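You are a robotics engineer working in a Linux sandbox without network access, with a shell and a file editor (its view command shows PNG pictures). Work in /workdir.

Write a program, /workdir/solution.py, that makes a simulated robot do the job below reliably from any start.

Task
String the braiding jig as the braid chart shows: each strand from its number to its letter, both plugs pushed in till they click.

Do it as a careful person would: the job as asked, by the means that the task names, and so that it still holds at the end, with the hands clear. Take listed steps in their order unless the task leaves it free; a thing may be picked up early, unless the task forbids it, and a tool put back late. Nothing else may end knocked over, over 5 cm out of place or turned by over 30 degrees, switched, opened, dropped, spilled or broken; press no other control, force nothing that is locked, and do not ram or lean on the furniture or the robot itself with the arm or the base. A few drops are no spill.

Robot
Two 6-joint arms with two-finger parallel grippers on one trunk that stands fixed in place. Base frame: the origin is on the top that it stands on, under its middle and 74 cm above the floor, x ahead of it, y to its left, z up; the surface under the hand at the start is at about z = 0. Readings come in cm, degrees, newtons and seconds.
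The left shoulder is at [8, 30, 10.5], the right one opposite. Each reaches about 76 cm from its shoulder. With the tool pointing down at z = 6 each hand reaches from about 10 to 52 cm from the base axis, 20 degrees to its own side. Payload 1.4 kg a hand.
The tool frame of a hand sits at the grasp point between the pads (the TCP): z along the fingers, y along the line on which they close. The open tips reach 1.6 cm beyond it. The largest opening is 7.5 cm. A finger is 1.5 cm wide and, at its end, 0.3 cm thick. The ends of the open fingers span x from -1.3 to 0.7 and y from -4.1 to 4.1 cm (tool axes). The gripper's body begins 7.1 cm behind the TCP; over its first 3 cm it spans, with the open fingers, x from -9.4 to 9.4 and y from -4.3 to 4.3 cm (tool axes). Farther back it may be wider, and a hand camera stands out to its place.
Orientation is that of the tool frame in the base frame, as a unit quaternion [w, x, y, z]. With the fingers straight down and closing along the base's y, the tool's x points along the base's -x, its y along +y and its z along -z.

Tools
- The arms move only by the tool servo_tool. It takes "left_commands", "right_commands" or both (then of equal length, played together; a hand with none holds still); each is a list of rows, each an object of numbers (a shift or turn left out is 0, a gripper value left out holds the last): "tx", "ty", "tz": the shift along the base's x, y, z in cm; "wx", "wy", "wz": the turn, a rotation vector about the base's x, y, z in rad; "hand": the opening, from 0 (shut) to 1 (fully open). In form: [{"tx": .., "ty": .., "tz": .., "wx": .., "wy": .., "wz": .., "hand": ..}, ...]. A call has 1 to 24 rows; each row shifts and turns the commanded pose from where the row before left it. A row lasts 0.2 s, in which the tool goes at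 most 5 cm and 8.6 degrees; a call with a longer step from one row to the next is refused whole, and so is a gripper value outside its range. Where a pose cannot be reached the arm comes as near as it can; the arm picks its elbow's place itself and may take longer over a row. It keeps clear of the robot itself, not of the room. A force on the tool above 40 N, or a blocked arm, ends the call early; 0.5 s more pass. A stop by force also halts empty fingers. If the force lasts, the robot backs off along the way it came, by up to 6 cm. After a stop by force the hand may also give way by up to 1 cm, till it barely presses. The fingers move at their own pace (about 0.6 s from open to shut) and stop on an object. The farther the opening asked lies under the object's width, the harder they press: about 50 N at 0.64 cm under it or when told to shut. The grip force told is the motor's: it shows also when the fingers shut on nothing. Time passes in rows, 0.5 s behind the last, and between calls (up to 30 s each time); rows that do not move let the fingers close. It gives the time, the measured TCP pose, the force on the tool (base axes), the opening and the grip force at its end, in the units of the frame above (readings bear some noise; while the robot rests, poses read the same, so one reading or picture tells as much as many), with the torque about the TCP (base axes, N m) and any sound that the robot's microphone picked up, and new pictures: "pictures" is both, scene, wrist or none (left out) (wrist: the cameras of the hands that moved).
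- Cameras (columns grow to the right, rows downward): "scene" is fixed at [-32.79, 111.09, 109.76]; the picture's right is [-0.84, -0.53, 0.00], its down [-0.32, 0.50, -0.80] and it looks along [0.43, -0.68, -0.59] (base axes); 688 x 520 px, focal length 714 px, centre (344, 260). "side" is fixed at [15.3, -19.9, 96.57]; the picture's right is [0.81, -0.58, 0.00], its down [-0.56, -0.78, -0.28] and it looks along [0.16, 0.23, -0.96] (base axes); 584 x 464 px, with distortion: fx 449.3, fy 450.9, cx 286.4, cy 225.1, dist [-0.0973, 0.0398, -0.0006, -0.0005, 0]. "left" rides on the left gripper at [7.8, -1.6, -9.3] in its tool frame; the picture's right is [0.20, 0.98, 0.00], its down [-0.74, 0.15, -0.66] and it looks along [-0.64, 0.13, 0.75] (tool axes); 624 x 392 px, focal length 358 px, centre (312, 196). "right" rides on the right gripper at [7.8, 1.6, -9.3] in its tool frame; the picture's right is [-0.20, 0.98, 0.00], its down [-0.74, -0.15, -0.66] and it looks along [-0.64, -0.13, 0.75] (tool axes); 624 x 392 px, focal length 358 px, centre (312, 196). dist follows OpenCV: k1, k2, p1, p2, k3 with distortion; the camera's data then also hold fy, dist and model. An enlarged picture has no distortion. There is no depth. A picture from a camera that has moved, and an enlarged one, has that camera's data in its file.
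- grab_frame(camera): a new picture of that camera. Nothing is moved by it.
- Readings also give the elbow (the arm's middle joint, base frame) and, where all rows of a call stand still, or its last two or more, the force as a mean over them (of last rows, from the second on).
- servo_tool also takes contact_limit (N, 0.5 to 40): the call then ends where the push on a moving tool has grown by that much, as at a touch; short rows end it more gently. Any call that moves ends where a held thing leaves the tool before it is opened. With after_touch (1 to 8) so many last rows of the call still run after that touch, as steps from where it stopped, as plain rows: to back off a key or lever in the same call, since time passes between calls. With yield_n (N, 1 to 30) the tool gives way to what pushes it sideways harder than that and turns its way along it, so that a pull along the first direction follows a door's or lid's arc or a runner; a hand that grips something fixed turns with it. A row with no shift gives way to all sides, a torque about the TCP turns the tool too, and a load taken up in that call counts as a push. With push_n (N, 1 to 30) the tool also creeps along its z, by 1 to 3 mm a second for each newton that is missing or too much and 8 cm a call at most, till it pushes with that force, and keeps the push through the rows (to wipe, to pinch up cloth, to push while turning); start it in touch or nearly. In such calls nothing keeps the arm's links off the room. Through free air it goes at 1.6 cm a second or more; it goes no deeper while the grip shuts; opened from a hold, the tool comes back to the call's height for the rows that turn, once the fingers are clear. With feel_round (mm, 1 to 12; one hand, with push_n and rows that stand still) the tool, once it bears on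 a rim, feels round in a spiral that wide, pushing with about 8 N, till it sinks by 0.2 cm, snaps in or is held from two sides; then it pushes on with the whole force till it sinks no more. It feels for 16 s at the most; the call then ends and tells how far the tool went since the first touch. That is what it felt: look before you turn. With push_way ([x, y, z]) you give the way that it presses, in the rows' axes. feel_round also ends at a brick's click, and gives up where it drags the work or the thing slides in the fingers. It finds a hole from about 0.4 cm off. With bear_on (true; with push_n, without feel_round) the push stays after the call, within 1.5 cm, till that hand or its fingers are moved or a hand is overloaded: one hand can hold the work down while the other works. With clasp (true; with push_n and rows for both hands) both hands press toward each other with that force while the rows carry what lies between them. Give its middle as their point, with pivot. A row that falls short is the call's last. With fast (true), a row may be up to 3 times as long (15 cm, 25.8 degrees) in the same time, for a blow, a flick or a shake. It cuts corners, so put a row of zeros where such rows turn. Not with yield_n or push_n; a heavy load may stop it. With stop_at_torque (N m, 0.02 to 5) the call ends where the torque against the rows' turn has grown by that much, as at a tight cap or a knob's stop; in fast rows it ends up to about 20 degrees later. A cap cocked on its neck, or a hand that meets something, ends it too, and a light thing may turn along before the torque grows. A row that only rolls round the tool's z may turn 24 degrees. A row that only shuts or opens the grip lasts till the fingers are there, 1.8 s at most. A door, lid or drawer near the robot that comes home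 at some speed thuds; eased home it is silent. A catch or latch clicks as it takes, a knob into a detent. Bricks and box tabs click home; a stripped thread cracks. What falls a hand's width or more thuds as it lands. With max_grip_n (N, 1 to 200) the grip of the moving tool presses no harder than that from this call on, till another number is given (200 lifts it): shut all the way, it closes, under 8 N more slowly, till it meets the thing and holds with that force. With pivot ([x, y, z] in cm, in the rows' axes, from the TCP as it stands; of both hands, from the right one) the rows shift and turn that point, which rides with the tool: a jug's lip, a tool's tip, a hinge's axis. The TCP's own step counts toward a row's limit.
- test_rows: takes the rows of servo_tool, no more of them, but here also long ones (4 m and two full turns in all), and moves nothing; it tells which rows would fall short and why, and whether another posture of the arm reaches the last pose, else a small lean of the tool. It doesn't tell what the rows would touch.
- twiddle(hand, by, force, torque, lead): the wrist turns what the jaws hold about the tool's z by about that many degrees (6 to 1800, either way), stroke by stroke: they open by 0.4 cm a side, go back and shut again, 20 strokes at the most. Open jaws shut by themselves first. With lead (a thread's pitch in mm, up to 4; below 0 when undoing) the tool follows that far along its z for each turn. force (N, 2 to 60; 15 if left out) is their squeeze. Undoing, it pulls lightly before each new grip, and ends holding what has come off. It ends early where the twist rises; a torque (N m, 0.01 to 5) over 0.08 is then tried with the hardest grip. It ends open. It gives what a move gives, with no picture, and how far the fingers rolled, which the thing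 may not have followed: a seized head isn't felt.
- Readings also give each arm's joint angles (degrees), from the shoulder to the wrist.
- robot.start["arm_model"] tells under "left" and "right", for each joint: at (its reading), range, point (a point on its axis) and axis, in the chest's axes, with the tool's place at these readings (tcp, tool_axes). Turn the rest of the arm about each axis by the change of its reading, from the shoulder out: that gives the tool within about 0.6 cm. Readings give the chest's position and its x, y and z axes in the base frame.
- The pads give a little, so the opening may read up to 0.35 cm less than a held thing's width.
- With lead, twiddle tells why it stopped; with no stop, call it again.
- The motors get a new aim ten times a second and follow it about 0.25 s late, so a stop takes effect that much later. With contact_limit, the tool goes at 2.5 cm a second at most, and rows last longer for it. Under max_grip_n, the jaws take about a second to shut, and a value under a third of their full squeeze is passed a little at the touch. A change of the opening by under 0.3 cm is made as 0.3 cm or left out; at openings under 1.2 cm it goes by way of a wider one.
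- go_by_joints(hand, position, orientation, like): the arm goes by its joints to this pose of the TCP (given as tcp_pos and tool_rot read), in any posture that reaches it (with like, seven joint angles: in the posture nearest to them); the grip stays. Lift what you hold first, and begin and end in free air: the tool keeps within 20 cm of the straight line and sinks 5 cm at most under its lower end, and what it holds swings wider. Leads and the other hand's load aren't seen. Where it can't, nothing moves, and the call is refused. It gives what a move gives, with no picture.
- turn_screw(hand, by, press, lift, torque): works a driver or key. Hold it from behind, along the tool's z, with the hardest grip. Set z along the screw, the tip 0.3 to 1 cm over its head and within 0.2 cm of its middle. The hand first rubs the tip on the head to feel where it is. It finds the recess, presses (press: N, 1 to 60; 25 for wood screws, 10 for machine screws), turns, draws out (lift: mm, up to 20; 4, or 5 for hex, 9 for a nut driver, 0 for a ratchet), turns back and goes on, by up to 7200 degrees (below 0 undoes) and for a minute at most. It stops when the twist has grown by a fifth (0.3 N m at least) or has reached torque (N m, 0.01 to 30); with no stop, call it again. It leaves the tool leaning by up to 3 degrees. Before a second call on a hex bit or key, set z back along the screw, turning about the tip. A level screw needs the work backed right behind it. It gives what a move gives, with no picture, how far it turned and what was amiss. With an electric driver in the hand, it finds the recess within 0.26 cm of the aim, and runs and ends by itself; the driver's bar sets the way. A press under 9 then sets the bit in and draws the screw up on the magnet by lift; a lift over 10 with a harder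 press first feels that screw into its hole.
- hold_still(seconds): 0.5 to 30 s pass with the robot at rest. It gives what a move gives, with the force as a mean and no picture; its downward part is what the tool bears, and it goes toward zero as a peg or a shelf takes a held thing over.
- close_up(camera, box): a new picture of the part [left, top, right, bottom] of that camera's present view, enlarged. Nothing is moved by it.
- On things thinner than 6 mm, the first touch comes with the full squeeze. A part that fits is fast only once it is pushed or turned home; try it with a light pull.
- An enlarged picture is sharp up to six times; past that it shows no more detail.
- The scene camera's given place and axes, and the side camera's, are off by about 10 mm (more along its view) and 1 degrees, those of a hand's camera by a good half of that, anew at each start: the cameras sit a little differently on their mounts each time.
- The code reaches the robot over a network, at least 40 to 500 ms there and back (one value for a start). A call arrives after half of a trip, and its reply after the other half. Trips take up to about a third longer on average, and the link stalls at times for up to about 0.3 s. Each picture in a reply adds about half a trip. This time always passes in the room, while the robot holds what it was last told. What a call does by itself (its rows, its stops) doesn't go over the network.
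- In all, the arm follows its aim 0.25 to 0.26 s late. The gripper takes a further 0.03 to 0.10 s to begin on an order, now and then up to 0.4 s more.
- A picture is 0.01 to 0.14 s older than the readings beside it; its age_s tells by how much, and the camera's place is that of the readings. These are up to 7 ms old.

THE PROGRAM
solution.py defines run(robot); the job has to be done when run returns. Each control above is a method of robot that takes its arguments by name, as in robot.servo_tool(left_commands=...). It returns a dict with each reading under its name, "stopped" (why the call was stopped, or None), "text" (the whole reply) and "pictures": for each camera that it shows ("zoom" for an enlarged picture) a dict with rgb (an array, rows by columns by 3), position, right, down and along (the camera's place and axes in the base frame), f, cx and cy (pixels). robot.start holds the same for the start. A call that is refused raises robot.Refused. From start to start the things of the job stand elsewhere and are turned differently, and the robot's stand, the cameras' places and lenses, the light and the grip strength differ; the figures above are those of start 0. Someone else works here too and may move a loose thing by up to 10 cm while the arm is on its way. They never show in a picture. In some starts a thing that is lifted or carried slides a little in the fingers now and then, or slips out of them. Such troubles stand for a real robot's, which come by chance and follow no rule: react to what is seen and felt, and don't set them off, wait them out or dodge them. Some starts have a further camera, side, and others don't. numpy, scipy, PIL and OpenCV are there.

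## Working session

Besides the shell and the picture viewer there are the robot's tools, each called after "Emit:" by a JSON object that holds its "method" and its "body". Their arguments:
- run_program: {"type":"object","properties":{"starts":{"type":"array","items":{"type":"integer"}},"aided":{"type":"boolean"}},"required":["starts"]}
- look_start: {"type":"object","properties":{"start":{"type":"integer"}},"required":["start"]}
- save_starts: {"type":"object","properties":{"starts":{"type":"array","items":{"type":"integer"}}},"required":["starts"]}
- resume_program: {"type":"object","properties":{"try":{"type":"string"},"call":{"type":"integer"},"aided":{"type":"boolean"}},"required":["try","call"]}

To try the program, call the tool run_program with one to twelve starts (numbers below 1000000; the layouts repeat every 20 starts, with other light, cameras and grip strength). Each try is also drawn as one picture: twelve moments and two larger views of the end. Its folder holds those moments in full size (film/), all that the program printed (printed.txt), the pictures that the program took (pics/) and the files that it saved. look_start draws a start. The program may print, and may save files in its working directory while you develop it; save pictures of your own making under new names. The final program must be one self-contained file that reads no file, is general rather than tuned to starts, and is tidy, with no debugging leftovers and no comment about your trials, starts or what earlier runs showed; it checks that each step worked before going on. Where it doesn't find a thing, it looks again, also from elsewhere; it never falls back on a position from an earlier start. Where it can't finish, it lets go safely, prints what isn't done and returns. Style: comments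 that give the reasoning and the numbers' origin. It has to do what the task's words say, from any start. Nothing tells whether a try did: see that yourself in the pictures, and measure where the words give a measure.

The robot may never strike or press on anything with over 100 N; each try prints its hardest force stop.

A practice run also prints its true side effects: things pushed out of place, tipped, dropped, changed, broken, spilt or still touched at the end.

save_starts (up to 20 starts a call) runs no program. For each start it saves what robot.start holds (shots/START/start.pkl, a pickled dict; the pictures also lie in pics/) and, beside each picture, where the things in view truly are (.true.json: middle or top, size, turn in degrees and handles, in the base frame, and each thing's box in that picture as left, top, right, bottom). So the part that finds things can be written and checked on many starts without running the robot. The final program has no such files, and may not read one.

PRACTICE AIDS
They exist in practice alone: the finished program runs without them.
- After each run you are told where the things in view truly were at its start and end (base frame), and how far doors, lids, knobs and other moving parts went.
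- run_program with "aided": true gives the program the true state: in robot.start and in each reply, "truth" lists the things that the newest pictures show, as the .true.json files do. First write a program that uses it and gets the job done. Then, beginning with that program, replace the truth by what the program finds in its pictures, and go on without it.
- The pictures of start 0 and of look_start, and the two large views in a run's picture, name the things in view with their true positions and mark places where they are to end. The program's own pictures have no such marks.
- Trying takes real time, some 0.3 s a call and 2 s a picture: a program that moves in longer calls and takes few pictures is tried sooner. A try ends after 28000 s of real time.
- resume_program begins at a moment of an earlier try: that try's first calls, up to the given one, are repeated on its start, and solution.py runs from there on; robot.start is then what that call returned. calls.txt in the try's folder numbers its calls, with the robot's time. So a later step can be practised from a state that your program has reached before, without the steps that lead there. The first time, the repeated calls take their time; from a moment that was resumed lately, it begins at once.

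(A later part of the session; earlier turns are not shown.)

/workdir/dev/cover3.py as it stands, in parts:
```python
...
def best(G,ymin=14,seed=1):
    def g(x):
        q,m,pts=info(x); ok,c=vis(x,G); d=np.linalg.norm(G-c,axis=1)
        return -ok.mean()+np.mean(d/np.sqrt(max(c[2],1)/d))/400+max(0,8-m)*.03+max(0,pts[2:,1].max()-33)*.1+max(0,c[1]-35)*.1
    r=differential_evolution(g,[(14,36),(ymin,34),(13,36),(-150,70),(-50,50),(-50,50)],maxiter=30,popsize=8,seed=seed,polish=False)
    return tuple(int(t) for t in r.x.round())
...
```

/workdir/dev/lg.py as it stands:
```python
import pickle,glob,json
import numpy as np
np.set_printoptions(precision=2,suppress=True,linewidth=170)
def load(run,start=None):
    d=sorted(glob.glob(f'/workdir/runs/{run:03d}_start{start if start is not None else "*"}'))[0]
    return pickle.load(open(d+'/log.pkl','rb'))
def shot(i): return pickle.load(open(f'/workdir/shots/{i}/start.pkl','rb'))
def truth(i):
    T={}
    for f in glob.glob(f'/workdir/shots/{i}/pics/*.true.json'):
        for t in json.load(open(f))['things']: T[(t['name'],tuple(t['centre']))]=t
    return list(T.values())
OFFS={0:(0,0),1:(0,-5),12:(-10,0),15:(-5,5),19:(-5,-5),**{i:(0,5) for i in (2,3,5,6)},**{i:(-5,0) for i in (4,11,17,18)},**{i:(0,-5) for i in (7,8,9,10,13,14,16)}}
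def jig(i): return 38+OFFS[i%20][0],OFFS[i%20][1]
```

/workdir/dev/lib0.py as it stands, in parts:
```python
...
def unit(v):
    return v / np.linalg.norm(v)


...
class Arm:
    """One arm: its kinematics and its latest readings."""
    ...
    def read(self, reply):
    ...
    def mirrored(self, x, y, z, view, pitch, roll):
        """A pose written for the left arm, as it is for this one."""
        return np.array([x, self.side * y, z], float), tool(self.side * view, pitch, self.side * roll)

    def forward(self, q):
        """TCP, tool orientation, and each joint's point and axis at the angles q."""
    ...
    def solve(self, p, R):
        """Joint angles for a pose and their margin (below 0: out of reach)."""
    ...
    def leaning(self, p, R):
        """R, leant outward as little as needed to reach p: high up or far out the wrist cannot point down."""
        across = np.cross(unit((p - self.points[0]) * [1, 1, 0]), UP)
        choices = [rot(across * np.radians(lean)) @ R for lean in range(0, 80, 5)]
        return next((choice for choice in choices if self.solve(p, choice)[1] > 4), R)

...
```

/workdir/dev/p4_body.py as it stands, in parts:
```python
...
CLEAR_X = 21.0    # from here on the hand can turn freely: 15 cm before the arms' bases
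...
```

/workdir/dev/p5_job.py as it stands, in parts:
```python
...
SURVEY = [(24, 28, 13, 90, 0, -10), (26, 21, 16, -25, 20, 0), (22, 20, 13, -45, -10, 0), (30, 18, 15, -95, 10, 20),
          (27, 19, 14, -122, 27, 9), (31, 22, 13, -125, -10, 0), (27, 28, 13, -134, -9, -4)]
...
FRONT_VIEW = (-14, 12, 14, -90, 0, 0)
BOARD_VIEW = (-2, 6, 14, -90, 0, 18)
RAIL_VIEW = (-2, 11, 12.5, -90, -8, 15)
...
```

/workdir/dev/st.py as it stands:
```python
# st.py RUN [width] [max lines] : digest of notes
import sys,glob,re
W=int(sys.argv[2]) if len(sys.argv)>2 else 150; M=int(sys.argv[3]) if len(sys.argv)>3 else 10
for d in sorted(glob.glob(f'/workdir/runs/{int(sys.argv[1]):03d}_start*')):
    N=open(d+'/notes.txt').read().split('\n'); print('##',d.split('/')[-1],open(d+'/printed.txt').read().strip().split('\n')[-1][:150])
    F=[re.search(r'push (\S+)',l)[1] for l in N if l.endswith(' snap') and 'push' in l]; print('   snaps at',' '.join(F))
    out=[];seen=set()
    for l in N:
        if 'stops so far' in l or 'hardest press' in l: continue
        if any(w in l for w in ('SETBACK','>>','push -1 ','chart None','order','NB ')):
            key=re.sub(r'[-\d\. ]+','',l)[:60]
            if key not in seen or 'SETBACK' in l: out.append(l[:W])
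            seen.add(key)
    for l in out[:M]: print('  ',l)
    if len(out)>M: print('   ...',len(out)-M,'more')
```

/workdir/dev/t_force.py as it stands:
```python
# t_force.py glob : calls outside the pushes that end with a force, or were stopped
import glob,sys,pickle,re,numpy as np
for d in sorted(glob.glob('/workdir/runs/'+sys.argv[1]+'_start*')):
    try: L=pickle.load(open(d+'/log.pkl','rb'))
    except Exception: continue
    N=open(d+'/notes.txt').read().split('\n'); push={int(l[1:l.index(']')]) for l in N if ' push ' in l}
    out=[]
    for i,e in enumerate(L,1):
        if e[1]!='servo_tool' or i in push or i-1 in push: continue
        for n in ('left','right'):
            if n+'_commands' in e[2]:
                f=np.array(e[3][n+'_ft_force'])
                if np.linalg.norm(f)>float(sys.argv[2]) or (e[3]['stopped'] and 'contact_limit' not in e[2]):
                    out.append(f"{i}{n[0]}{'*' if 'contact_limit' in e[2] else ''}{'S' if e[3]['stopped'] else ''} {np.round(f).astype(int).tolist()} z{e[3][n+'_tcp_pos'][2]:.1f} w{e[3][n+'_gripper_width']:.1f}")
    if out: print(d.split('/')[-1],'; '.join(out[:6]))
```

Emit:
{"method": "run_program", "body": {"starts": [4216,4311,4312,4314,4316,4318,4319,4308]}}

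```text
start 4216: the program ran to its end; ended at 532 s after 297 calls; force stops 0; side effects: none; picture: runs/038_start4216/film.png
truly, at the start (base frame, cm): orange strand middle [24.0, 15.4, 0.4]; orange cord plug middle [11.4, 14.7, 0.7], turned -89.0 degrees; orange cord plug middle [36.5, 15.0, 0.7], turned -89.0 degrees; green strand middle [26.8, -17.2, 0.4]; green cord plug middle [15.9, -11.0, 0.6], turned -117.0 degrees; green cord plug middle [38.4, -22.1, 0.6], turned -115.0 degrees; blue strand middle [37.0, 21.7, 0.4]; blue cord plug middle [24.5, 23.0, 0.7], turned -98.0 degrees; blue cord plug middle [49.4, 19.3, 0.7], turned -98.0 degrees; yellow strand middle [26.1, -24.9, 0.4]; yellow cord plug middle [13.9, -21.7, 0.7], turned -102.0 degrees; yellow cord plug middle [38.5, -26.9, 0.7], turned -102.0 degrees; round bead middle [37.5, 38.5, 0.9], turned -73.0 degrees; hex bead middle [30.5, 38.5, 0.8], turned -5.0 degrees; brass stopper middle [37.5, 45.5, 0.8], turned 90.0 degrees; hex bead middle [44.5, 45.5, 0.8], turned -39.0 degrees
truly, at the end (base frame, cm): orange strand middle [40.6, -5.1, 2.4]; orange cord plug middle [43.5, 5.4, 3.3], turned -180.0 degrees; orange cord plug middle [35.5, -14.4, 3.3], turned 180.0 degrees; green strand middle [43.5, -4.0, 2.6]; green cord plug middle [43.5, -14.4, 3.3], turned 0.0 degrees; green cord plug middle [39.5, 5.4, 3.3], turned 0.0 degrees; blue strand middle [35.6, -5.1, 2.3]; blue cord plug middle [35.5, 5.4, 3.3], turned -180.0 degrees; blue cord plug middle [31.5, -14.4, 3.3], turned 179.0 degrees; yellow strand middle [34.4, -5.2, 2.3]; yellow cord plug middle [31.5, 5.3, 3.2], turned 179.0 degrees; yellow cord plug middle [39.5, -14.4, 3.3], turned 180.0 degrees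; hex bead middle [30.5, 38.5, 0.8], turned -5.0 degrees; round bead middle [37.5, 38.5, 0.9], turned -73.0 degrees; bead leaflet middle [63.9, 56.5, 13.3], turned -90.0 degrees; braid chart middle [64.1, -5.2, 13.3], turned -89.0 degrees
All eight plugs have clicked into the sockets that the chart shows.
seated 8 {'blue': 2, 'yellow': 3, 'orange': 2, 'green': 2}

start 4311: the program ran to its end; ended at 525 s after 292 calls; force stops 0; side effects: none; picture: runs/038_start4311/film.png
truly, at the start (base frame, cm): orange strand middle [23.5, 19.0, 0.4]; orange cord plug middle [11.0, 17.3, 0.7], turned -85.0 degrees; orange cord plug middle [36.0, 19.6, 0.7], turned -85.0 degrees; green strand middle [20.3, -13.1, 0.4]; green cord plug middle [8.0, -10.3, 0.7], turned -100.0 degrees; green cord plug middle [32.8, -14.7, 0.7], turned -100.0 degrees; blue strand middle [31.9, 27.5, 0.4]; blue cord plug middle [19.4, 27.1, 0.7], turned -91.0 degrees; blue cord plug middle [44.5, 26.7, 0.7], turned -91.0 degrees; yellow strand middle [30.8, -19.5, 0.4]; yellow cord plug middle [18.3, -21.4, 0.7], turned -79.0 degrees; yellow cord plug middle [43.0, -16.6, 0.7], turned -79.0 degrees; round bead middle [32.5, 43.5, 0.9], turned -73.0 degrees; hex bead middle [25.5, 43.5, 0.8], turned -5.0 degrees; hex bead middle [39.5, 50.5, 0.8], turned -39.0 degrees; brass stopper middle [32.5, 50.5, 0.8], turned 90.0 degrees
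truly, at the end (base frame, cm): orange strand middle [33.5, 1.0, 2.5]; orange cord plug middle [30.5, -9.4, 3.3], turned 1.0 degrees; orange cord plug middle [38.5, 10.4, 3.3], turned 0.0 degrees; green strand middle [38.5, 1.0, 2.7]; green cord plug middle [38.5, -9.4, 3.3], turned -1.0 degrees; green cord plug middle [34.5, 10.4, 3.3], turned 1.0 degrees; blue strand middle [30.5, 0.0, 2.3]; blue cord plug middle [30.5, 10.4, 3.3], turned -179.0 degrees; blue cord plug middle [26.5, -9.4, 3.3], turned 179.0 degrees; yellow strand middle [31.9, 1.2, 2.5]; yellow cord plug middle [34.5, -9.4, 3.3], turned 0.0 degrees; yellow cord plug middle [26.5, 10.4, 3.3], turned 0.0 degrees; round bead middle [32.5, 43.5, 0.9], turned -73.0 degrees; hex bead middle [25.5, 43.5, 0.8], turned -5.0 degrees; brass stopper middle [32.5, 50.5, 0.8], turned 90.0 degrees; round bead middle [25.5, 50.5, 0.9], turned 29.0 degrees
All eight plugs have clicked into the sockets that the chart shows.
seated 8 {'blue': 2, 'yellow': 2, 'orange': 2, 'green': 2}

start 4312: the program ran to its end; ended at 734 s after 523 calls; force stops 0; side effects: none; picture: runs/038_start4312/film.png
truly, at the start (base frame, cm): orange strand middle [28.2, 18.1, 0.4]; orange cord plug middle [15.7, 19.7, 0.7], turned -102.0 degrees; orange cord plug middle [40.8, 16.4, 0.7], turned -93.0 degrees; green strand middle [25.8, -27.1, 0.4]; green cord plug middle [14.2, -22.3, 0.7], turned -109.0 degrees; green cord plug middle [37.9, -30.7, 0.7], turned -109.0 degrees; blue strand middle [18.0, 15.8, 0.4]; blue cord plug middle [5.5, 14.8, 0.6], turned -87.0 degrees; blue cord plug middle [30.6, 15.2, 0.6], turned -92.0 degrees; yellow strand middle [19.6, -16.9, 0.4]; yellow cord plug middle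 [7.0, -16.2, 0.7], turned -91.0 degrees; yellow cord plug middle [32.2, -16.5, 0.7], turned -91.0 degrees; hex bead middle [20.5, 43.5, 0.8], turned -5.0 degrees; brass stopper middle [27.5, 50.5, 0.8], turned 90.0 degrees; round bead middle [20.5, 50.5, 0.9], turned 29.0 degrees; braid chart middle [53.9, 0.5, 13.3], turned -90.0 degrees
truly, at the end (base frame, cm): orange strand middle [31.0, -0.2, 2.5]; orange cord plug middle [33.5, 10.3, 3.3], turned 180.0 degrees; orange cord plug middle [25.5, -9.4, 3.3], turned 180.0 degrees; green strand middle [33.5, 1.0, 2.6]; green cord plug middle [33.5, -9.4, 3.3], turned 0.0 degrees; green cord plug middle [29.5, 10.4, 3.3], turned 0.0 degrees; blue strand middle [21.7, 1.1, 2.3]; blue cord plug middle [21.5, -9.4, 3.3], turned 1.0 degrees; blue cord plug middle [25.5, 10.4, 3.3], turned 0.0 degrees; yellow strand middle [26.9, 1.2, 2.4]; yellow cord plug middle [29.5, -9.4, 3.3], turned 0.0 degrees; yellow cord plug middle [21.5, 10.3, 3.2], turned 0.0 degrees; hex bead middle [20.5, 43.5, 0.8], turned -5.0 degrees; brass stopper middle [27.5, 50.5, 0.8], turned 90.0 degrees; round bead middle [20.5, 50.5, 0.9], turned 29.0 degrees; bead leaflet middle [53.9, 61.5, 13.3], turned -90.0 degrees
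All eight plugs have clicked into the sockets that the chart shows.
seated 8 {'blue': 2, 'yellow': 3, 'orange': 2, 'green': 3}

start 4314: the program ran to its end; ended at 598 s after 361 calls; force stops 0; side effects: none; picture: runs/038_start4314/film.png
truly, at the start (base frame, cm): orange strand middle [28.9, 17.7, 0.4]; orange cord plug middle [16.5, 20.1, 0.7], turned -104.0 degrees; orange cord plug middle [41.0, 14.3, 0.7], turned -103.0 degrees; green strand middle [23.5, -28.1, 0.4]; green cord plug middle [12.8, -21.5, 0.7], turned -119.0 degrees; green cord plug middle [34.8, -33.8, 0.7], turned -119.0 degrees; blue strand middle [36.8, 18.4, 0.5]; blue cord plug middle [24.2, 17.8, 0.7], turned -89.0 degrees; blue cord plug middle [49.4, 18.0, 0.6], turned -89.0 degrees; yellow strand middle [35.3, -22.6, 0.4]; yellow cord plug middle [23.6, -17.9, 0.7], turned -110.0 degrees; yellow cord plug middle [47.3, -26.4, 0.7], turned -110.0 degrees; round bead middle [37.5, 38.5, 0.9], turned -73.0 degrees; hex bead middle [30.5, 38.5, 0.8], turned -5.0 degrees; brass stopper middle [37.5, 45.5, 0.8], turned 90.0 degrees; hex bead middle [44.5, 45.5, 0.8], turned -39.0 degrees
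truly, at the end (base frame, cm): orange strand middle [40.8, -5.2, 2.5]; orange cord plug middle [43.5, 5.3, 3.3], turned 180.0 degrees; orange cord plug middle [35.5, -14.4, 3.3], turned 180.0 degrees; green strand middle [43.7, -4.0, 2.6]; green cord plug middle [43.5, -14.4, 3.3], turned 0.0 degrees; green cord plug middle [39.5, 5.4, 3.2], turned 0.0 degrees; blue strand middle [35.7, -5.0, 2.3]; blue cord plug middle [35.5, 5.3, 3.3], turned -180.0 degrees; blue cord plug middle [31.5, -14.3, 3.2], turned 179.0 degrees; yellow strand middle [37.0, -3.8, 2.5]; yellow cord plug middle [39.5, -14.4, 3.3], turned 1.0 degrees; yellow cord plug middle [31.5, 5.4, 3.2], turned -1.0 degrees; hex bead middle [30.5, 38.5, 0.8], turned -5.0 degrees; round bead middle [37.5, 38.5, 0.9], turned -73.0 degrees; brass stopper middle [37.5, 45.5, 0.8], turned 90.0 degrees; hex bead middle [44.5, 45.5, 0.8], turned -39.0 degrees
All eight plugs have clicked into the sockets that the chart shows.
seated 8 {'blue': 3, 'yellow': 2, 'orange': 2, 'green': 3}

start 4316: the program ran to its end; ended at 886 s after 509 calls; force stops 0; side effects: none; picture: runs/038_start4316/film.png
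truly, at the start (base frame, cm): orange strand middle [24.0, 15.4, 0.4]; orange cord plug middle [11.4, 14.7, 0.7], turned -89.0 degrees; orange cord plug middle [36.5, 15.0, 0.7], turned -89.0 degrees; green strand middle [26.8, -17.2, 0.4]; green cord plug middle [15.9, -11.0, 0.6], turned -117.0 degrees; green cord plug middle [38.4, -22.1, 0.6], turned -115.0 degrees; blue strand middle [37.0, 21.7, 0.4]; blue cord plug middle [24.5, 23.0, 0.7], turned -98.0 degrees; blue cord plug middle [49.4, 19.3, 0.7], turned -98.0 degrees; yellow strand middle [26.1, -24.9, 0.4]; yellow cord plug middle [13.9, -21.7, 0.7], turned -102.0 degrees; yellow cord plug middle [38.5, -26.9, 0.7], turned -102.0 degrees; round bead middle [37.5, 38.5, 0.9], turned -73.0 degrees; hex bead middle [30.5, 38.5, 0.8], turned -5.0 degrees; brass stopper middle [37.5, 45.5, 0.8], turned 90.0 degrees; hex bead middle [44.5, 45.5, 0.8], turned -39.0 degrees
truly, at the end (base frame, cm): orange strand middle [40.9, -5.2, 2.7]; orange cord plug middle [43.6, 5.3, 3.3], turned -178.0 degrees; orange cord plug middle [35.5, -14.4, 3.3], turned -179.0 degrees; green strand middle [43.7, -4.0, 2.7]; green cord plug middle [43.5, -14.3, 3.3], turned 0.0 degrees; green cord plug middle [39.5, 5.4, 3.3], turned 0.0 degrees; blue strand middle [35.7, -5.0, 2.3]; blue cord plug middle [35.5, 5.3, 3.3], turned -180.0 degrees; blue cord plug middle [31.5, -14.3, 3.2], turned 180.0 degrees; yellow strand middle [34.8, -4.8, 2.8]; yellow cord plug middle [31.5, 5.3, 3.2], turned -179.0 degrees; yellow cord plug middle [39.5, -14.4, 3.3], turned 180.0 degrees; hex bead middle [30.5, 38.5, 0.8], turned -5.0 degrees; round bead middle [37.5, 38.5, 0.9], turned -73.0 degrees; round bead middle [30.5, 45.5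, 0.9], turned 29.0 degrees; brass stopper middle [37.5, 45.5, 0.8], turned 90.0 degrees
All eight plugs have clicked into the sockets that the chart shows.
seated 8 {'blue': 2, 'yellow': 8, 'orange': 3, 'green': 2}

start 4318: the program ran to its end; ended at 593 s after 378 calls; force stops 0; side effects: none; picture: runs/038_start4318/film.png
truly, at the start (base frame, cm): orange strand middle [21.6, 18.4, 0.4]; orange cord plug middle [9.1, 16.6, 0.7], turned -84.0 degrees; orange cord plug middle [34.2, 19.1, 0.7], turned -84.0 degrees; green strand middle [26.8, -27.7, 0.4]; green cord plug middle [14.4, -30.0, 0.7], turned -77.0 degrees; green cord plug middle [38.9, -24.3, 0.7], turned -77.0 degrees; blue strand middle [28.6, 29.8, 0.4]; blue cord plug middle [17.8, 23.2, 0.7], turned -61.0 degrees; blue cord plug middle [39.8, 35.3, 0.7], turned -61.0 degrees; yellow strand middle [32.8, -17.2, 0.4]; yellow cord plug middle [20.3, -18.6, 0.7], turned -81.0 degrees; yellow cord plug middle [45.1, -14.6, 0.7], turned -81.0 degrees; round bead middle [32.5, 43.5, 0.9], turned -73.0 degrees; hex bead middle [25.5, 43.5, 0.8], turned -5.0 degrees; hex bead middle [39.5, 50.5, 0.8], turned -39.0 degrees; brass stopper middle [32.5, 50.5, 0.8], turned 90.0 degrees
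truly, at the end (base frame, cm): orange strand middle [35.9, -0.1, 2.4]; orange cord plug middle [38.5, 10.3, 3.3], turned 180.0 degrees; orange cord plug middle [30.5, -9.4, 3.2], turned 179.0 degrees; green strand middle [38.6, 1.0, 2.6]; green cord plug middle [38.5, -9.4, 3.3], turned -1.0 degrees; green cord plug middle [34.5, 10.4, 3.3], turned 0.0 degrees; blue strand middle [30.5, 0.0, 2.3]; blue cord plug middle [30.5, 10.4, 3.3], turned -179.0 degrees; blue cord plug middle [26.5, -9.4, 3.3], turned 180.0 degrees; yellow strand middle [31.9, 1.2, 2.5]; yellow cord plug middle [34.5, -9.4, 3.3], turned 0.0 degrees; yellow cord plug middle [26.5, 10.4, 3.3], turned 0.0 degrees; round bead middle [32.5, 43.5, 0.9], turned -73.0 degrees; hex bead middle [25.5, 43.5, 0.8], turned -5.0 degrees; brass stopper middle [32.5, 50.5, 0.8], turned 90.0 degrees; round bead middle [25.5, 50.5, 0.9], turned 29.0 degrees
All eight plugs have clicked into the sockets that the chart shows.
seated 8 {'blue': 2, 'yellow': 2, 'orange': 3, 'green': 3}

start 4319: the program ran to its end; ended at 764 s after 404 calls; force stops 0; side effects: none; picture: runs/038_start4319/film.png
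truly, at the start (base frame, cm): orange strand middle [33.1, 12.1, 0.4]; orange cord plug middle [20.5, 11.7, 0.7], turned -91.0 degrees; orange cord plug middle [45.7, 11.3, 0.7], turned -91.0 degrees; green strand middle [34.9, -29.5, 0.4]; green cord plug middle [22.6, -26.9, 0.7], turned -99.0 degrees; green cord plug middle [47.4, -31.0, 0.7], turned -99.0 degrees; blue strand middle [29.4, 21.8, 0.4]; blue cord plug middle [18.0, 16.4, 0.7], turned -67.0 degrees; blue cord plug middle [41.1, 26.3, 0.7], turned -67.0 degrees; yellow strand middle [22.0, -22.9, 0.4]; yellow cord plug middle [10.8, -17.2, 0.7], turned -114.0 degrees; yellow cord plug middle [33.7, -27.5, 0.7], turned -114.0 degrees; round bead middle [32.5, 38.5, 0.9], turned -73.0 degrees; hex bead middle [39.5, 45.5, 0.8], turned -39.0 degrees; hex bead middle [25.5, 38.5, 0.8], turned -5.0 degrees; brass stopper middle [32.5, 45.5, 0.8], turned 90.0 degrees
truly, at the end (base frame, cm): orange strand middle [33.2, -3.8, 2.7]; orange cord plug middle [30.5, -14.4, 3.2], turned 0.0 degrees; orange cord plug middle [38.5, 5.4, 3.3], turned -1.0 degrees; green strand middle [38.5, -4.0, 2.5]; green cord plug middle [38.5, -14.4, 3.3], turned 0.0 degrees; green cord plug middle [34.5, 5.4, 3.3], turned 0.0 degrees; blue strand middle [30.5, -5.0, 2.3]; blue cord plug middle [30.5, 5.4, 3.3], turned -180.0 degrees; blue cord plug middle [26.5, -14.4, 3.3], turned 180.0 degrees; yellow strand middle [31.9, -3.9, 2.5]; yellow cord plug middle [34.5, -14.4, 3.3], turned 0.0 degrees; yellow cord plug middle [26.5, 5.4, 3.2], turned 0.0 degrees; round bead middle [32.5, 38.5, 0.9], turned -73.0 degrees; hex bead middle [25.5, 38.5, 0.8], turned -5.0 degrees; brass stopper middle [32.5, 45.5, 0.8],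 turned 90.0 degrees; round bead middle [25.5, 45.5, 0.9], turned 29.0 degrees
All eight plugs have clicked into the sockets that the chart shows.
seated 8 {'blue': 2, 'yellow': 3, 'orange': 3, 'green': 3}

start 4308: the program ran to its end; ended at 643 s after 365 calls; force stops 0; side effects: none; picture: runs/038_start4308/film.png
truly, at the start (base frame, cm): orange strand middle [27.9, 13.3, 0.4]; orange cord plug middle [15.5, 15.2, 0.7], turned -101.0 degrees; orange cord plug middle [40.2, 10.4, 0.7], turned -101.0 degrees; green strand middle [28.0, -26.4, 0.4]; green cord plug middle [15.6, -24.6, 0.7], turned -94.0 degrees; green cord plug middle [40.6, -27.2, 0.7], turned -95.0 degrees; blue strand middle [34.0, 23.5, 0.4]; blue cord plug middle [21.5, 24.0, 0.7], turned -95.0 degrees; blue cord plug middle [46.5, 21.9, 0.7], turned -95.0 degrees; yellow strand middle [26.9, -27.1, 0.5]; yellow cord plug middle [14.5, -29.6, 0.6], turned -77.0 degrees; yellow cord plug middle [38.9, -23.4, 0.6], turned -75.0 degrees; round bead middle [37.5, 38.5, 0.9], turned -73.0 degrees; hex bead middle [30.5, 38.5, 0.8], turned -5.0 degrees; brass stopper middle [37.5, 45.5, 0.8], turned 90.0 degrees; hex bead middle [44.5, 45.5, 0.8], turned -39.0 degrees
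truly, at the end (base frame, cm): orange strand middle [40.9, -5.2, 2.7]; orange cord plug middle [43.6, 5.4, 3.3], turned -178.0 degrees; orange cord plug middle [35.5, -14.4, 3.3], turned -179.0 degrees; green strand middle [43.6, -4.0, 2.5]; green cord plug middle [43.5, -14.4, 3.3], turned 0.0 degrees; green cord plug middle [39.5, 5.4, 3.3], turned 1.0 degrees; blue strand middle [33.4, -4.5, 4.4]; blue cord plug middle [35.6, 5.3, 3.2], turned -179.0 degrees; blue cord plug middle [31.5, -14.4, 3.3], turned -178.0 degrees; yellow strand middle [37.1, -3.7, 3.0]; yellow cord plug middle [39.5, -14.4, 3.3], turned 0.0 degrees; yellow cord plug middle [31.5, 5.4, 3.3], turned 0.0 degrees; hex bead middle [30.5, 38.5, 0.8], turned -5.0 degrees; round bead middle [37.5, 38.5, 0.9], turned -73.0 degrees; round bead middle [30.5, 45.5, 0.9], turned 29.0 degrees; brass stopper middle [37.5, 45.5, 0.8], turned 90.0 degrees
All eight plugs have clicked into the sockets that the chart shows.
seated 8 {'blue': 3, 'yellow': 3, 'orange': 2, 'green': 2}
```

```bash
cd /workdir/dev; python st.py 38 150 14; python t_wall.py 038 3; python t_force.py 038 9
```

```text
## 038_start4216 seated 8 {'blue': 2, 'yellow': 3, 'orange': 2, 'green': 2}
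   snaps at 16 16 19 16 16 19 16 16
   [14] order ['blue', 'yellow', 'orange', 'green']
   [80] SETBACK Setback("the right hand did not get there: stopped in row 5 (right hand): the arm was blocked (arm near the robot's body); the commanded 
## 038_start4308 seated 8 {'blue': 3, 'yellow': 3, 'orange': 2, 'green': 2}
   snaps at 19 16 16 19 16 16 19 16
   [14] order ['blue', 'yellow', 'orange', 'green']
   [74] NB lay blue [-14.77   1.86   0.65] -140
   [149] NB lay yellow [ 13.08 -30.08   0.65] -6
## 038_start4311 seated 8 {'blue': 2, 'yellow': 2, 'orange': 2, 'green': 2}
   snaps at 16 16 16 16 16 19 16 16
   [13] order ['blue', 'yellow', 'orange', 'green']
## 038_start4312 seated 8 {'blue': 2, 'yellow': 3, 'orange': 2, 'green': 3}
   snaps at 16 19 19 16 19 19 19 16
   [13] order ['blue', 'yellow', 'orange', 'green']
   [58]   push -1 [-0.02  0.66  0.04] [-3.92  0.26 -0.  ] [-0.22, -1.68, -0.64] None
   [83] NB gone blue
   [236] NB lay yellow [ 22.6  -36.24   0.65] -9
   [448] NB lay green [ 22.91 -29.33   0.65] 0
## 038_start4314 seated 8 {'blue': 3, 'yellow': 2, 'orange': 2, 'green': 3}
   snaps at 16 19 16 19 19 16 19 16
   [13] order ['blue', 'yellow', 'orange', 'green']
   [38] NB lay blue [13.31 35.41  0.65] 0
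   [288] NB lay green [ 13.02 -24.95   0.65] 0
## 038_start4316 seated 8 {'blue': 2, 'yellow': 8, 'orange': 3, 'green': 2}
   snaps at 19 16 16 16 16 16 16 16
   [13] order ['blue', 'yellow', 'orange', 'green']
   [144] NB lay yellow [-17.8   -6.19   0.65] -124
   [265] NB lay orange [-9.94  0.09  0.65] -144
   [363] NB gone yellow
## 038_start4318 seated 8 {'blue': 2, 'yellow': 2, 'orange': 3, 'green': 3}
   snaps at 19 19 16 19 19 16 16 16
   [13] order ['blue', 'yellow', 'orange', 'green']
   [196] NB lay orange [17.87 31.56  0.65] 3
   [305] NB lay green [ 18.   -30.77   0.65] 0
## 038_start4319 seated 8 {'blue': 2, 'yellow': 3, 'orange': 3, 'green': 3}
   snaps at 16 16 16 19 16 16 16 16
   [13] order ['blue', 'yellow', 'orange', 'green']
   [125] NB lay yellow [ 17.48 -34.73   0.65] -12
   [228] NB lay orange [18.23 30.02  0.65] -6
   [322] SETBACK Setback('the green plug sits badly in the fingers')
   [326] NB lay green [ -8.64 -25.1    0.65] -180
## elbow-side
   2.5 038_start4312 right 12 1.0 [ 21.6 -16.1  24.3]
   6.5 038_start4311 right 12 1.0 [ 26.7 -15.2  24.3]
   6.6 038_start4318 right 12 1.0 [ 27.  -14.3  24.4]
## wrist-side
   7.0 038_start4312 right 240 1.0 [ 48.  -36.8   3.5]
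   7.7 038_start4312 right 239 1.0 [ 46.9 -36.3   8.3]
   8.4 038_start4312 right 252 0.17 [ 23.9 -34.6   4.3]
   8.6 038_start4319 right 132 1.0 [ 48.5 -39.1   5.1]
## hand-side
   8.0 038_start4312 right 240 1.0 [ 48.  -36.8   3.5]
   8.5 038_start4312 right 239 1.0 [ 46.9 -36.3   8.3]
   8.6 038_start4311 right 8 0.67 [ 28.7 -32.2  13.7]
   8.6 038_start4318 right 8 0.67 [ 28.7 -32.1  13.5]
## front
   3.1 038_start4319 left 232 1.0 [49.7 26.1  3.5]
   3.4 038_start4312 right 454 1.0 [ 49.4 -29.4   1.3]
   3.6 038_start4318 right 312 0.83 [ 49.  -30.1   4.6]
   3.6 038_start4318 left 200 1.0 [49.8 31.9  3.8]
038_start4216 80rS [-1, 0, -1] z10.7 w7.5
```

```bash
cd /workdir/dev; cat t_wall.py; grep -h '^\[\(7[0-9]\|8[0-6]\)\]' ../runs/038_start4216/notes.txt | grep -v '\] test' | cut -c1-330; python -c "
import lg
print([(i,tuple(lg.jig(i))[:2]) for i in range(20)])"
```

```text
# t_wall.py glob : least gaps to the walls (true jig place), along joint-linear paths between the readings
from dbg import *
import glob,sys,re
np.set_printoptions(precision=1,suppress=True,linewidth=200)
rows=[]
for d in sorted(glob.glob('/workdir/runs/'+sys.argv[1]+'_start*')):
    st=int(d.split('start')[1])
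    try: L=pickle.load(open(d+'/log.pkl','rb'))
    except Exception: continue
    mid=np.r_[jig(st),0]
    for name in ('left','right'):
        a=Arm(L[0][3],name); q0=a.q
        for i,e in enumerate(L):
            if e[1]!='servo_tool' or name+'_commands' not in e[2]: continue
            a.read(e[3])
            for s in np.linspace(0,1,7)[1:]:
                p,R,J,_=a.forward(q0+s*(a.q-q0)); J=J-mid
                rear=J[2]+4*unit(J[2]-J[3]); H=HAND[-54:]@R.T+p-mid
                rows.append((d[-14:].split('/')[-1],name,i,s,rear[1]+51-5.6,J[3:,1].min()+51-6.5,H[:,1].min()+51,35-J[:,0].max()-6.5,p))
            q0=a.q
for k,what in ((4,'elbow-side'),(5,'wrist-side'),(6,'hand-side'),(7,'front')):
    print('##',what); seen=set()
    for r in sorted(rows,key=lambda r:r[k]):
        key=(r[0],r[2]//12)
        if key in seen: continue
        seen.add(key); print('  ',round(r[k],1),r[0],r[1],r[2],round(r[3],2),r[8])
        if len(seen)>=(int(sys.argv[2]) if k==4 else 4): break
[70]   push 6 [ 0.12 -0.66  0.08] [ 0.19 -0.72  0.45] [-0.38, 8.04, 1.42] None
[71]   push 12 [ 0.08 -1.02  0.1 ] [-0.25 -0.41  0.06] [0.07, 11.56, -1.65] None
[72]   push 16 [ 0.07 -1.65  0.14] [-0.93  0.33 -0.37] [-0.44, 14.76, -1.17] snap
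[75]    r to [ 30.8  -13.94   7.6 ] err [-0.04 -0.18  0.17] [-0.62 -0.18 -0.32]
[76]    r to [ 30.76 -14.12  12.5 ] err [ 0.02 -0.2  -0.18] [ 0.02 -0.01 -0.16]
[78] == yellow 8 right True 0 0 0 [-24.65 -18.3    0.69] 170 3.7 
[79]    r to [ 21.   -22.43  12.5 ] err [-0.08  0.05  0.14] [ 0.04 -0.56 -0.09]
[80]    r to [ 12.96 -22.43   9.65] err [2.41 0.26 1.06] [ 0.07 -0.22  0.14]
[80] SETBACK Setback("the right hand did not get there: stopped in row 5 (right hand): the arm was blocked (arm near the robot's body); the commanded pose is now the measured one")
[81]    r to [ 21.   -22.17  12.5 ] err [ 0.14 -0.05  0.1 ] [-0.    0.   -0.11]
[(0, (38, 0)), (1, (38, -5)), (2, (38, 5)), (3, (38, 5)), (4, (33, 0)), (5, (38, 5)), (6, (38, 5)), (7, (38, -5)), (8, (38, -5)), (9, (38, -5)), (10, (38, -5)), (11, (33, 0)), (12, (28, 0)), (13, (38, -5)), (14, (38, -5)), (15, (33, 5)), (16, (38, -5)), (17, (33, 0)), (18, (33, 0)), (19, (33, -5))]
```

```bash
cd /workdir/dev; grep -E '==|NB|SETBACK|>>' ../runs/038_start4316/notes.txt | sed 's/  */ /g' | cut -c1-170
```

```text
[15] == blue 14 left True 0 0 0 [-14.53 28.79 0.45] 173 8.3 
[19] == blue 14 left True 0 0 0 [-14.84 28.02 0.65] 173 7.5 
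[50] == blue 23 right True 0 -10 0 [-14.8 -9.78 0.42] -156 1.6 
[53] == blue 23 right True 0 0 0 [-14.51 -9.69 0.35] -154 1.1 
[77] == yellow 8 right True 0 0 0 [-24.68 -18.13 0.78] 170 3.3 
[90] == yellow 41 left True 0 -18 0 [-25.07 -17.82 0.32] 171 5.5 
[97] == yellow 7 left True 0 -10 0 [-24.15 -16.71 0.62] 172 3.5 
[128] == yellow 16 right True 0 0 0 [-14.76 -11.54 0.6 ] -129 1.3 
[134] == yellow 147 right True 0 0 4 [-13.42 -11.46 0.65] -125 0.8 
[144] NB lay yellow [-17.8 -6.19 0.65] -124
[152] == yellow 13 right True 0 0 0 [-20.04 -9.5 0.65] -124 4.4 
[158] == yellow 140 right True 0 0 4 [-17.63 -7.73 0.65] -150 2.4 
[163] == yellow 110 right True 0 0 4 [-17.42 -8.06 0.65] -151 2.0 
[173] NB lay yellow [-17.8 -6.19 0.65] -124
[181] == yellow 68 right True 0 10 0 [-20.04 -9.5 0.65] -124 3.7 
[187] == yellow 150 left True 0 0 4 [-18.07 -7.62 0.65] -149 2.7 
[195] == yellow 120 left True 0 0 4 [-17.38 -6.29 0.65] -149 2.9 
[205] NB lay yellow [-17.8 -6.19 0.65] -149
[213] == orange 8 left True 0 0 0 [-28.28 19.22 0.81] -179 6.9 
[220] == orange 14 left True -12 0 0 [-27.23 19.88 0.54] -177 5.6 
[250] == orange 21 right True 0 0 0 [-13.51 -0.86 0.37] -174 1.4 
[255] == orange 149 right True 0 0 5.5 [-7.44 -0.3 1.95] 179 4.5 
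[265] NB lay orange [-9.94 0.09 0.65] -144
[273] == orange 19 right True 0 0 0 [-14.4 -3.13 0.65] -144 1.5 
[276] == orange 19 right True 0 0 0 [-14.15 -1.68 0.32] -163 1.7 
[300] == green 11 right True 0 0 0 [-23.05 -6.94 0.58] 154 3.7 
[304] == green 11 right True 0 0 0 [-22.45 -5.93 0.56] 154 3.9 
[333] == green 88 left True 0 10 0 [-11.23 6.18 0.32] 168 0.3 
[336] == green 29 left True 0 10 0 [-10.56 5.79 0.59] 164 1.1 
[360] == yellow 118 right True 0 -10 0 [-21.19 -7.92 0.65] -149 4.3 
[363] NB gone yellow
[371] == yellow 150 right True 0 0 7 [-7.89 -6.02 1.95] -89 3.0 
[377] == yellow 125 right True 0 0 8.5 [-8.67 -7.93 1.95] -88 1.2 
[387] NB lay yellow [-15.35 -2.58 0.65] -124
[397] == yellow 123 left False 0 0 0 [-20.14 -9.6 0.65] -124 4.3 
[403] == yellow 122 left True 0 0 0 [-21.6 -7.4 0.64] -156 3.9 
[410] == yellow 92 left True 0 0 0 [-21.38 -7.33 0.4 ] -155 4.3 
[420] NB lay yellow [-20.14 -9.6 0.65] -149
[430] == yellow 178 left False 0 10 0 [-20.14 -9.6 0.65] -149 4.6 
[436] == yellow 148 right True 0 0 7 [-12.95 -6.28 0.65] -51 3.1 
[439] NB gone yellow
[445] == yellow 123 left True 0 0 0 [-20.39 -10.45 0.57] -148 2.7 
[452] == yellow 96 left True 0 0 7 [-14.22 -5.22 0.65] -135 1.5 
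[462] NB lay yellow [-16.19 -3.82 0.65] -149
[472] == yellow 122 left False 0 0 0 [-22.21 -7.39 0.65] -149 4.2 
[477] == yellow 14 right True 0 0 0 [-23.12 -4.93 0.49] -169 4.6 
[483] == yellow 83 right True 0 0 0 [-22.92 -6.11 0.32] -168 4.6 
```

```bash
cd /workdir/dev; awk '{i=substr($1,2)+0; if((i>=126&&i<=165)||(i>=470&&i<=484))print}' ../runs/038_start4316/notes.txt | grep -v ' err ' | sed 's/  */ /g' | cut -c1-150
```

```text
[127] test every row is in reach
[128] test every row is in reach
[128] == yellow 16 right True 0 0 0 [-14.76 -11.54 0.6 ] -129 1.3 
[130] look [(([-0.92, -3.14, -0.17]), 5)]
[131] test every row is in reach
[132] test every row is in reach
[133] test every row is in reach
[134] test every row is in reach
[134] == yellow 147 right True 0 0 4 [-13.42 -11.46 0.65] -125 0.8 
[134] cord (([ 25.4 , -14.18, 0.65]), ([-0.58, -0.81, -0. ]))
[135] cord (([ 25.46, -14.22, 0.65]), ([-0.58, -0.81, -0. ]))
[136] cord (([ 25.35, -14.15, 0.65]), ([-0.59, -0.81, -0. ]))
[138] touch [1.43 0.05 1.05] [ 1. -0. 0.] [-0.12 0.05 1.04] [-0.1 1. 1.5]
[139] touch [ 1.46 -0. 1.02] [1. 0. 0.] [-0.09 -0.01 1.02] [-0.2 -0.1 0. ]
[140] width 0.27
[143] test every row is in reach
[144] test every row is in reach
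[144] NB lay yellow [-17.8 -6.19 0.65] -124
[151] test every row is in reach
[152] test every row is in reach
[152] == yellow 13 right True 0 0 0 [-20.04 -9.5 0.65] -124 4.4 
[154] look [(([-0.87, -0.24, -0.33]), -26)]
[155] test every row is in reach
[156] test every row is in reach
[157] test every row is in reach
[158] test every row is in reach
[158] == yellow 140 right True 0 0 4 [-17.63 -7.73 0.65] -150 2.4 
[159] look [(([ 0.33, -0.32, -0.26]), 1)]
[160] test every row is in reach
[161] test every row is in reach
[162] test every row is in reach
[163] test every row is in reach
[163] == yellow 110 right True 0 0 4 [-17.42 -8.06 0.65] -151 2.0 
[163] cord (([ 21.86, -11.29, 0.65]), ([-0.88, -0.48, -0. ]))
[164] cord (([ 21.85, -11.28, 0.65]), ([-0.87, -0.49, -0. ]))
[165] cord (([ 21.85, -11.27, 0.65]), ([-0.87, -0.5 , -0. ]))
[470] test every row is in reach
[471] test every row is in reach
[472] test every row is in reach
[472] == yellow 122 left False 0 0 0 [-22.21 -7.39 0.65] -149 4.2 
[475] look [(([-0.91, 2.46, -0.16]), -20)]
[476] test every row is in reach
[477] test every row is in reach
[477] == yellow 14 right True 0 0 0 [-23.12 -4.93 0.49] -169 4.6 
[481] look [(([ 0.21, -1.18, -0.17]), 1)]
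[482] test every row is in reach
[483] test every row is in reach
[483] == yellow 83 right True 0 0 0 [-22.92 -6.11 0.32] -168 4.6 
```

```bash
cd /workdir/runs; grep -l 'was blocked' 0*_start*/notes.txt; grep -h -B1 'was blocked' 0[2-9]*_start*/notes.txt | cut -c1-200 | head -30; cd ../dev; python - <<'E'
import pickle
L=pickle.load(open('/workdir/runs/038_start4216/log.pkl','rb'))
print(L[80][2]); print(L[80][3]['text']); print(L[79][3]['text'][-900:])
E
```

```text
016_start12/notes.txt
019_start12/notes.txt
019_start8/notes.txt
025_start56/notes.txt
026_start66/notes.txt
032_start4216/notes.txt
038_start4216/notes.txt
[125]    r to [ 12.74 -22.1    9.62] err [2.08 0.22 0.82] [-0.18  0.04  0.03]
[125] SETBACK the right hand did not get there: stopped in row 6 (right hand): the arm was blocked (arm near the robot's body); the commanded pose is now the measured one
--
[286]    r to [ 10.28 -16.27   9.67] err [0.57 0.01 0.01] [ 0.04 -0.01  0.28]
[286] SETBACK Setback('the right hand did not get there: stopped in row 7 (right hand): the arm was blocked (forearm on something outside); the commanded pose is now the measured one')
--
[74]    r to [ 13.09 -22.45   9.67] err [2.39 0.02 1.02] [ 0.13 -0.01 -0.11]
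[74] SETBACK Setback("the right hand did not get there: stopped in row 5 (right hand): the arm was blocked (arm near the robot's body); the commanded pose is now the measured one")
--
[80]    r to [ 12.96 -22.43   9.65] err [2.41 0.26 1.06] [ 0.07 -0.22  0.14]
[80] SETBACK Setback("the right hand did not get there: stopped in row 5 (right hand): the arm was blocked (arm near the robot's body); the commanded pose is now the measured one")
{'right_commands': [{'tx': 0.07816734826248291, 'ty': -0.10097882716851013, 'tz': 0.03226830858771281, 'wx': -0.00415088198207014, 'wy': 0.012290714964655714, 'wz': 0.003488076083232743}, {'tx': 1.876666666666667, 'ty': 0.0, 'tz': 0.5966666666666658, 'wx': 0.0, 'wy': 0.0, 'wz': 0.0}, {'tx': 1.8766666666666687, 'ty': 0.0, 'tz': 0.5966666666666676, 'wx': 0.0, 'wy': 0.0, 'wz': 0.0}, {'tx': 1.8766666666666652, 'ty': 0.0, 'tz': 0.5966666666666658, 'wx': 0.0, 'wy': 0.0, 'wz': 0.0}, {'tx': 0.0, 'ty': 0.0, 'tz': 0.0, 'wx': 0.0, 'wy': 0.0, 'wz': 0.0}]}
clock: 167.8
left_tcp_pos: [31.45, 32.61, 14.71]
left_tool_rot: [0.096, -0.004, 0.995, 0.014]
left_ft_force: [-0.3, 0.4, -0.4]
left_torque: [0.02, -0.03, -0.01]
left_gripper_width: 7.46
left_grip_force: 0.0
left_joint angles: [-4.6, -4.1, 0.0, 102.6, 70.3, 90.8, -4.2]
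left_elbow: [6.11, 30.0, 36.81]
right_tcp_pos: [21.14, -22.22, 12.6]
right_tool_rot: [-0.012, 0.088, 0.996, 0.002]
right_ft_force: [-0.6, 0.5, -1.0]
right_torque: [0.02, 0.01, -0.01]
right_gripper_width: 7.49
right_grip_force: 0.1
right_joint angles: [19.2, -13.2, 0.0, 116.2, 78.1, 89.2, 29.3]
right_elbow: [2.19, -31.3, 36.2]
right joints allow a turn about the tool's z of: [90.0, -160.0]
chest position: [-0.01, -0.0, 10.51]
chest axes: [[1.0, 0.0, 0.0], [0.0, 1.0, 0.0], [0.0, 0.0, 1.0]]
stops so far: 1
ock: 166.0
left_tcp_pos: [31.45, 32.61, 14.71]
left_tool_rot: [0.096, -0.004, 0.995, 0.014]
left_ft_force: [-1.0, -0.3, -0.2]
left_torque: [-0.02, -0.01, -0.02]
left_gripper_width: 7.46
left_grip_force: 0.0
left_joint angles: [-4.6, -4.1, 0.0, 102.6, 70.3, 90.8, -4.2]
left_elbow: [6.11, 30.0, 36.81]
right_tcp_pos: [15.37, -22.17, 10.71]
right_tool_rot: [-0.012, 0.087, 0.996, 0.002]
right_ft_force: [-1.2, 0.0, -0.9]
right_torque: [0.02, 0.0, -0.03]
right_gripper_width: 7.49
right_grip_force: 0.0
right_joint angles: [26.3, -25.5, 0.0, 128.6, 78.0, 89.1, 36.3]
right_elbow: [-2.4, -34.1, 34.3]
right joints allow a turn about the tool's z of: [70.0, -170.0]
chest position: [-0.01, -0.0, 10.51]
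chest axes: [[1.0, 0.0, 0.0], [0.0, 1.0, 0.0], [0.0, 0.0, 1.0]]
stops so far: 1
stopped in row 5 (right hand): the arm was blocked (arm near the robot's body); the commanded pose is now the measured one
```

```bash
cd /workdir/dev; cat > t_near.py <<'E'
from dbg import *
import glob,sys
np.set_printoptions(precision=1,suppress=True,linewidth=200)
rows=[]
for d in sorted(glob.glob('/workdir/runs/02[2-9]_start*')+glob.glob('/workdir/runs/03[2-9]_start*')):
    try: L=pickle.load(open(d+'/log.pkl','rb'))
    except Exception: continue
    for name in ('left','right'):
        a=Arm(L[0][3],name); best=None
        for i,e in enumerate(L):
            if e[1]!='servo_tool' or name+'_commands' not in e[2]: continue
            a.read(e[3]); r=np.linalg.norm((a.p-a.points[0])[:2])
            if best is None or r<best[0]: best=(r,d[-14:].split('/')[-1],name,i,a.p,np.degrees(a.q),round(a.width,1),(e[3]['stopped'] or '')[-70:-40])
        if best: rows.append(best)
for r in sorted(rows,key=lambda r:r[0])[:24]: print(round(r[0],1),*r[1:])
E
python t_near.py
```

```text
10.6 028_start82 left 153 [14.7 24.   9.1] [ 41.4 -20.2 130.5  79.9 104.4  43.1] 7.5 
10.7 025_start42 left 238 [15.  24.3  9.2] [ 38.1 -18.6 129.7  80.2 103.6  42. ] 7.5 
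10.7 026_start62 left 136 [14.7 23.7  9. ] [ 40.  -18.1 129.7  80.2 103.2  43.9] 7.5 
10.9 026_start68 right 259 [ 14.4 -23.1   9.5] [ 33.5 -21.4 129.9  79.5  95.7  40.3] 7.5 
11.0 038_start4308 right 284 [ 14.2 -22.7   9.5] [ 35.5 -21.6 129.9  79.3  96.   41.4] 7.5 
11.0 038_start4316 right 78 [ 13.8 -22.2   9.7] [ 26.7 -26.3 132.1  77.8  86.8  36.1] 7.5 
11.0 032_start4208 right 286 [ 14.4 -22.8   9.4] [ 35.1 -21.9 130.   79.2  96.5  42.4] 7.5 
11.1 029_start88 right 277 [ 14.2 -22.5   9.3] [ 36.6 -22.3 130.4  78.8  96.3  42.6] 7.4 
11.1 024_start28 right 227 [ 14.3 -22.6   9.5] [ 34.8 -21.1 129.5  79.5  95.7  42. ] 7.5 
11.3 022_start32 right 1481 [ 14.1 -22.1   9.5] [ 30.7 -20.8 129.8  80.9  93.   53.2] 7.5 
11.3 022_start36 right 88 [ 12.6 -20.8   9.3] [ 47.7 -24.3 131.   80.2  98.5  60.2] 7.5 
11.3 028_start86 left 236 [15.  23.1  8.8] [ 50.8 -23.9 132.7  76.3 108.7  41.7] 7.5 
11.3 026_start69 right 76 [ 15.8 -24.2   9.7] [ 29.8 -19.  128.2  78.8  96.8  29.2] 7.5 
11.6 032_start4216 right 117 [ 14.5 -22.2   2. ] [ 28.3  -6.  139.8  62.3  90.1  40.1] 2.2 ommanded pose now lies on the 
11.7 028_start76 right 89 [ 14.5 -22.    2.1] [ 41.9  -8.9 139.8  63.7 101.2  54.7] 1.2 
11.7 026_start61 left 17 [15.4 22.9  9.7] [ 39.4 -22.9 129.5  76.6  99.2  29.4] 7.5 
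11.8 025_start56 right 146 [ 14.6 -21.9   2.1] [ 42.1  -9.3 140.1  63.2 101.2  53.9] 1.2 
11.9 024_start32 right 335 [ 12.4 -20.    9.3] [ 45.5 -23.3 130.6  80.6  95.5  65.9] 7.5 
11.9 024_start52 right 399 [ 13.1 -20.4   9.4] [ 41.1 -22.  130.   80.7  94.5  62.5] 7.5 
12.0 029_start92 right 342 [ 12.5 -20.    9.4] [ 43.6 -22.3 130.1  80.7  94.2  64.4] 7.4 
12.0 022_start31 right 130 [ 14.8 -21.8   9.2] [ 37.6 -34.2 135.   71.6  94.5  33.8] 7.5 
12.0 024_start31 right 127 [ 14.9 -21.9   9.2] [ 36.6 -33.3 134.7  71.5  94.   32. ] 7.5 
12.1 038_start4312 right 391 [ 12.8 -20.1   9.4] [ 44.9 -22.8 130.   80.5  96.   65.2] 7.5 
12.1 026_start72 right 333 [ 12.7 -19.9   9.5] [ 41.2 -20.8 129.5  81.1  92.6  63.2] 7.5 
```

```bash
cd /workdir/dev; grep -n 'travel(' p4_body.py p5_job.py; cat > t_lookwall.py <<'E'
from dbg import *
import itertools
np.set_printoptions(precision=1,suppress=True,linewidth=200)
L=pickle.load(open('/workdir/runs/038_start4312/log.pkl','rb'))
a=Arm(L[0][3],'right')
poses={'front':FRONT_VIEW,'board':BOARD_VIEW,'rail':RAIL_VIEW,'f1':(-2, 20, 13, -20, 10, 0),'f2':(2, 0, 13, -30, 15, 0),'f3':(-20, 4, 14, -120, 10, 0)}
for v,pi in ((-30, 43), (-30, 50), (-22, 43), (-30, 36)): poses[f'ch{v}_{pi}']=(-6,15,24,v,pi,0)
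for s in ([0, -3, 0], [-3, 0, 0], [3, 2, 0],[-3,2,0]): poses['rail'+str(s)]=tuple(np.array(RAIL_VIEW)+[s[0],-s[1],0,0,0,0])
jigs=list(itertools.product((28,33,38),(-5,0,5)))
print(' '*16,*[f'{x},{y:<3}' for x,y in jigs])
for k,pose in poses.items():
    out=[]
    for x,y in jigs:
        mid=np.array([x,y,0.]); p,R=a.mirrored(*pose); p=np.maximum(p+mid,[CLEAR_X-5,-np.inf,0]); R=a.leaning(p,R)
        q,m=a.solve(p,R); J=a.forward(q)[2]-mid; rear=J[2]+4*unit(J[2]-J[3])
        out.append(f'{rear[1]+51-5.6:6.1f}')
    print(f'{k:16}',*out)
for pose in SURVEY:
    q,m=a.solve(*a.mirrored(*pose)); J=a.forward(q)[2]; rear=J[2]+4*unit(J[2]-J[3]); print(pose, round(rear[1]+46-5.6,1))
E
python t_lookwall.py; grep -h 'hardest' ../runs/026_start66/notes.txt | head -2; python t_wall.py 026 2 | head -3
```

```text
p4_body.py:123:    def travel(self, arm, p, R, **options):
p5_job.py:335:            self.travel(arm, *grasp.viewpoint(hold.plug), hand=1.0, look=True)
                 28,-5  28,0   28,5   33,-5  33,0   33,5   38,-5  38,0   38,5  
front              12.6   11.2   10.4   14.5   12.6   11.4   17.5   15.1   13.4
board              18.1   16.9   16.3   20.4   18.8   17.8   22.6   20.7   19.5
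rail               17.7   16.2   15.2   20.1   18.1   16.7   22.3   20.1   18.4
f1                 18.3   12.5    8.0   19.7   14.6   10.5   20.7   16.2   12.4
f2                 23.0   21.2   20.2   25.1   23.3   22.3   27.2   25.5   22.7
f3                 15.0   14.2   13.8   15.0   14.2   13.8   16.0   15.0   14.4
ch-30_43           10.2    2.9   -0.8   14.3    6.9    2.3   16.9   10.2    5.4
ch-30_50            8.8    0.6   -3.2   13.7    5.2    0.1   16.4    8.9    3.5
ch-22_43            8.8    2.7   -0.2   13.2    6.5    2.5   16.1    9.9    5.5
ch-30_36           11.6    5.1    1.6   15.2    8.7    4.5   17.5   11.7    7.4
rail[0, -3, 0]     16.0   14.0   12.7   18.7   16.2   14.5   21.1   18.3   16.3
rail[-3, 0, 0]     16.2   15.1   14.4   18.7   16.9   15.8   21.0   18.9   17.4
rail[3, 2, 0]      20.3   18.8   17.7   22.5   20.6   19.3   24.5   22.4   21.1
rail[-3, 2, 0]     17.7   16.8   16.2   19.9   18.4   17.4   22.1   20.2   19.0
(24, 28, 13, 90, 0, -10) 12.8
(26, 21, 16, -25, 20, 0) 6.0
(22, 20, 13, -45, -10, 0) 9.3
(30, 18, 15, -95, 10, 20) 4.8
(27, 19, 14, -122, 27, 9) 8.1
(31, 22, 13, -125, -10, 0) 8.1
(27, 28, 13, -134, -9, -4) 6.1
## elbow-side
   -0.0 026_start66 right 285 1.0 [ 10.8 -16.3   9.7]
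   0.5 026_start62 right 199 1.0 [ 11.6 -14.7   9.9]
```

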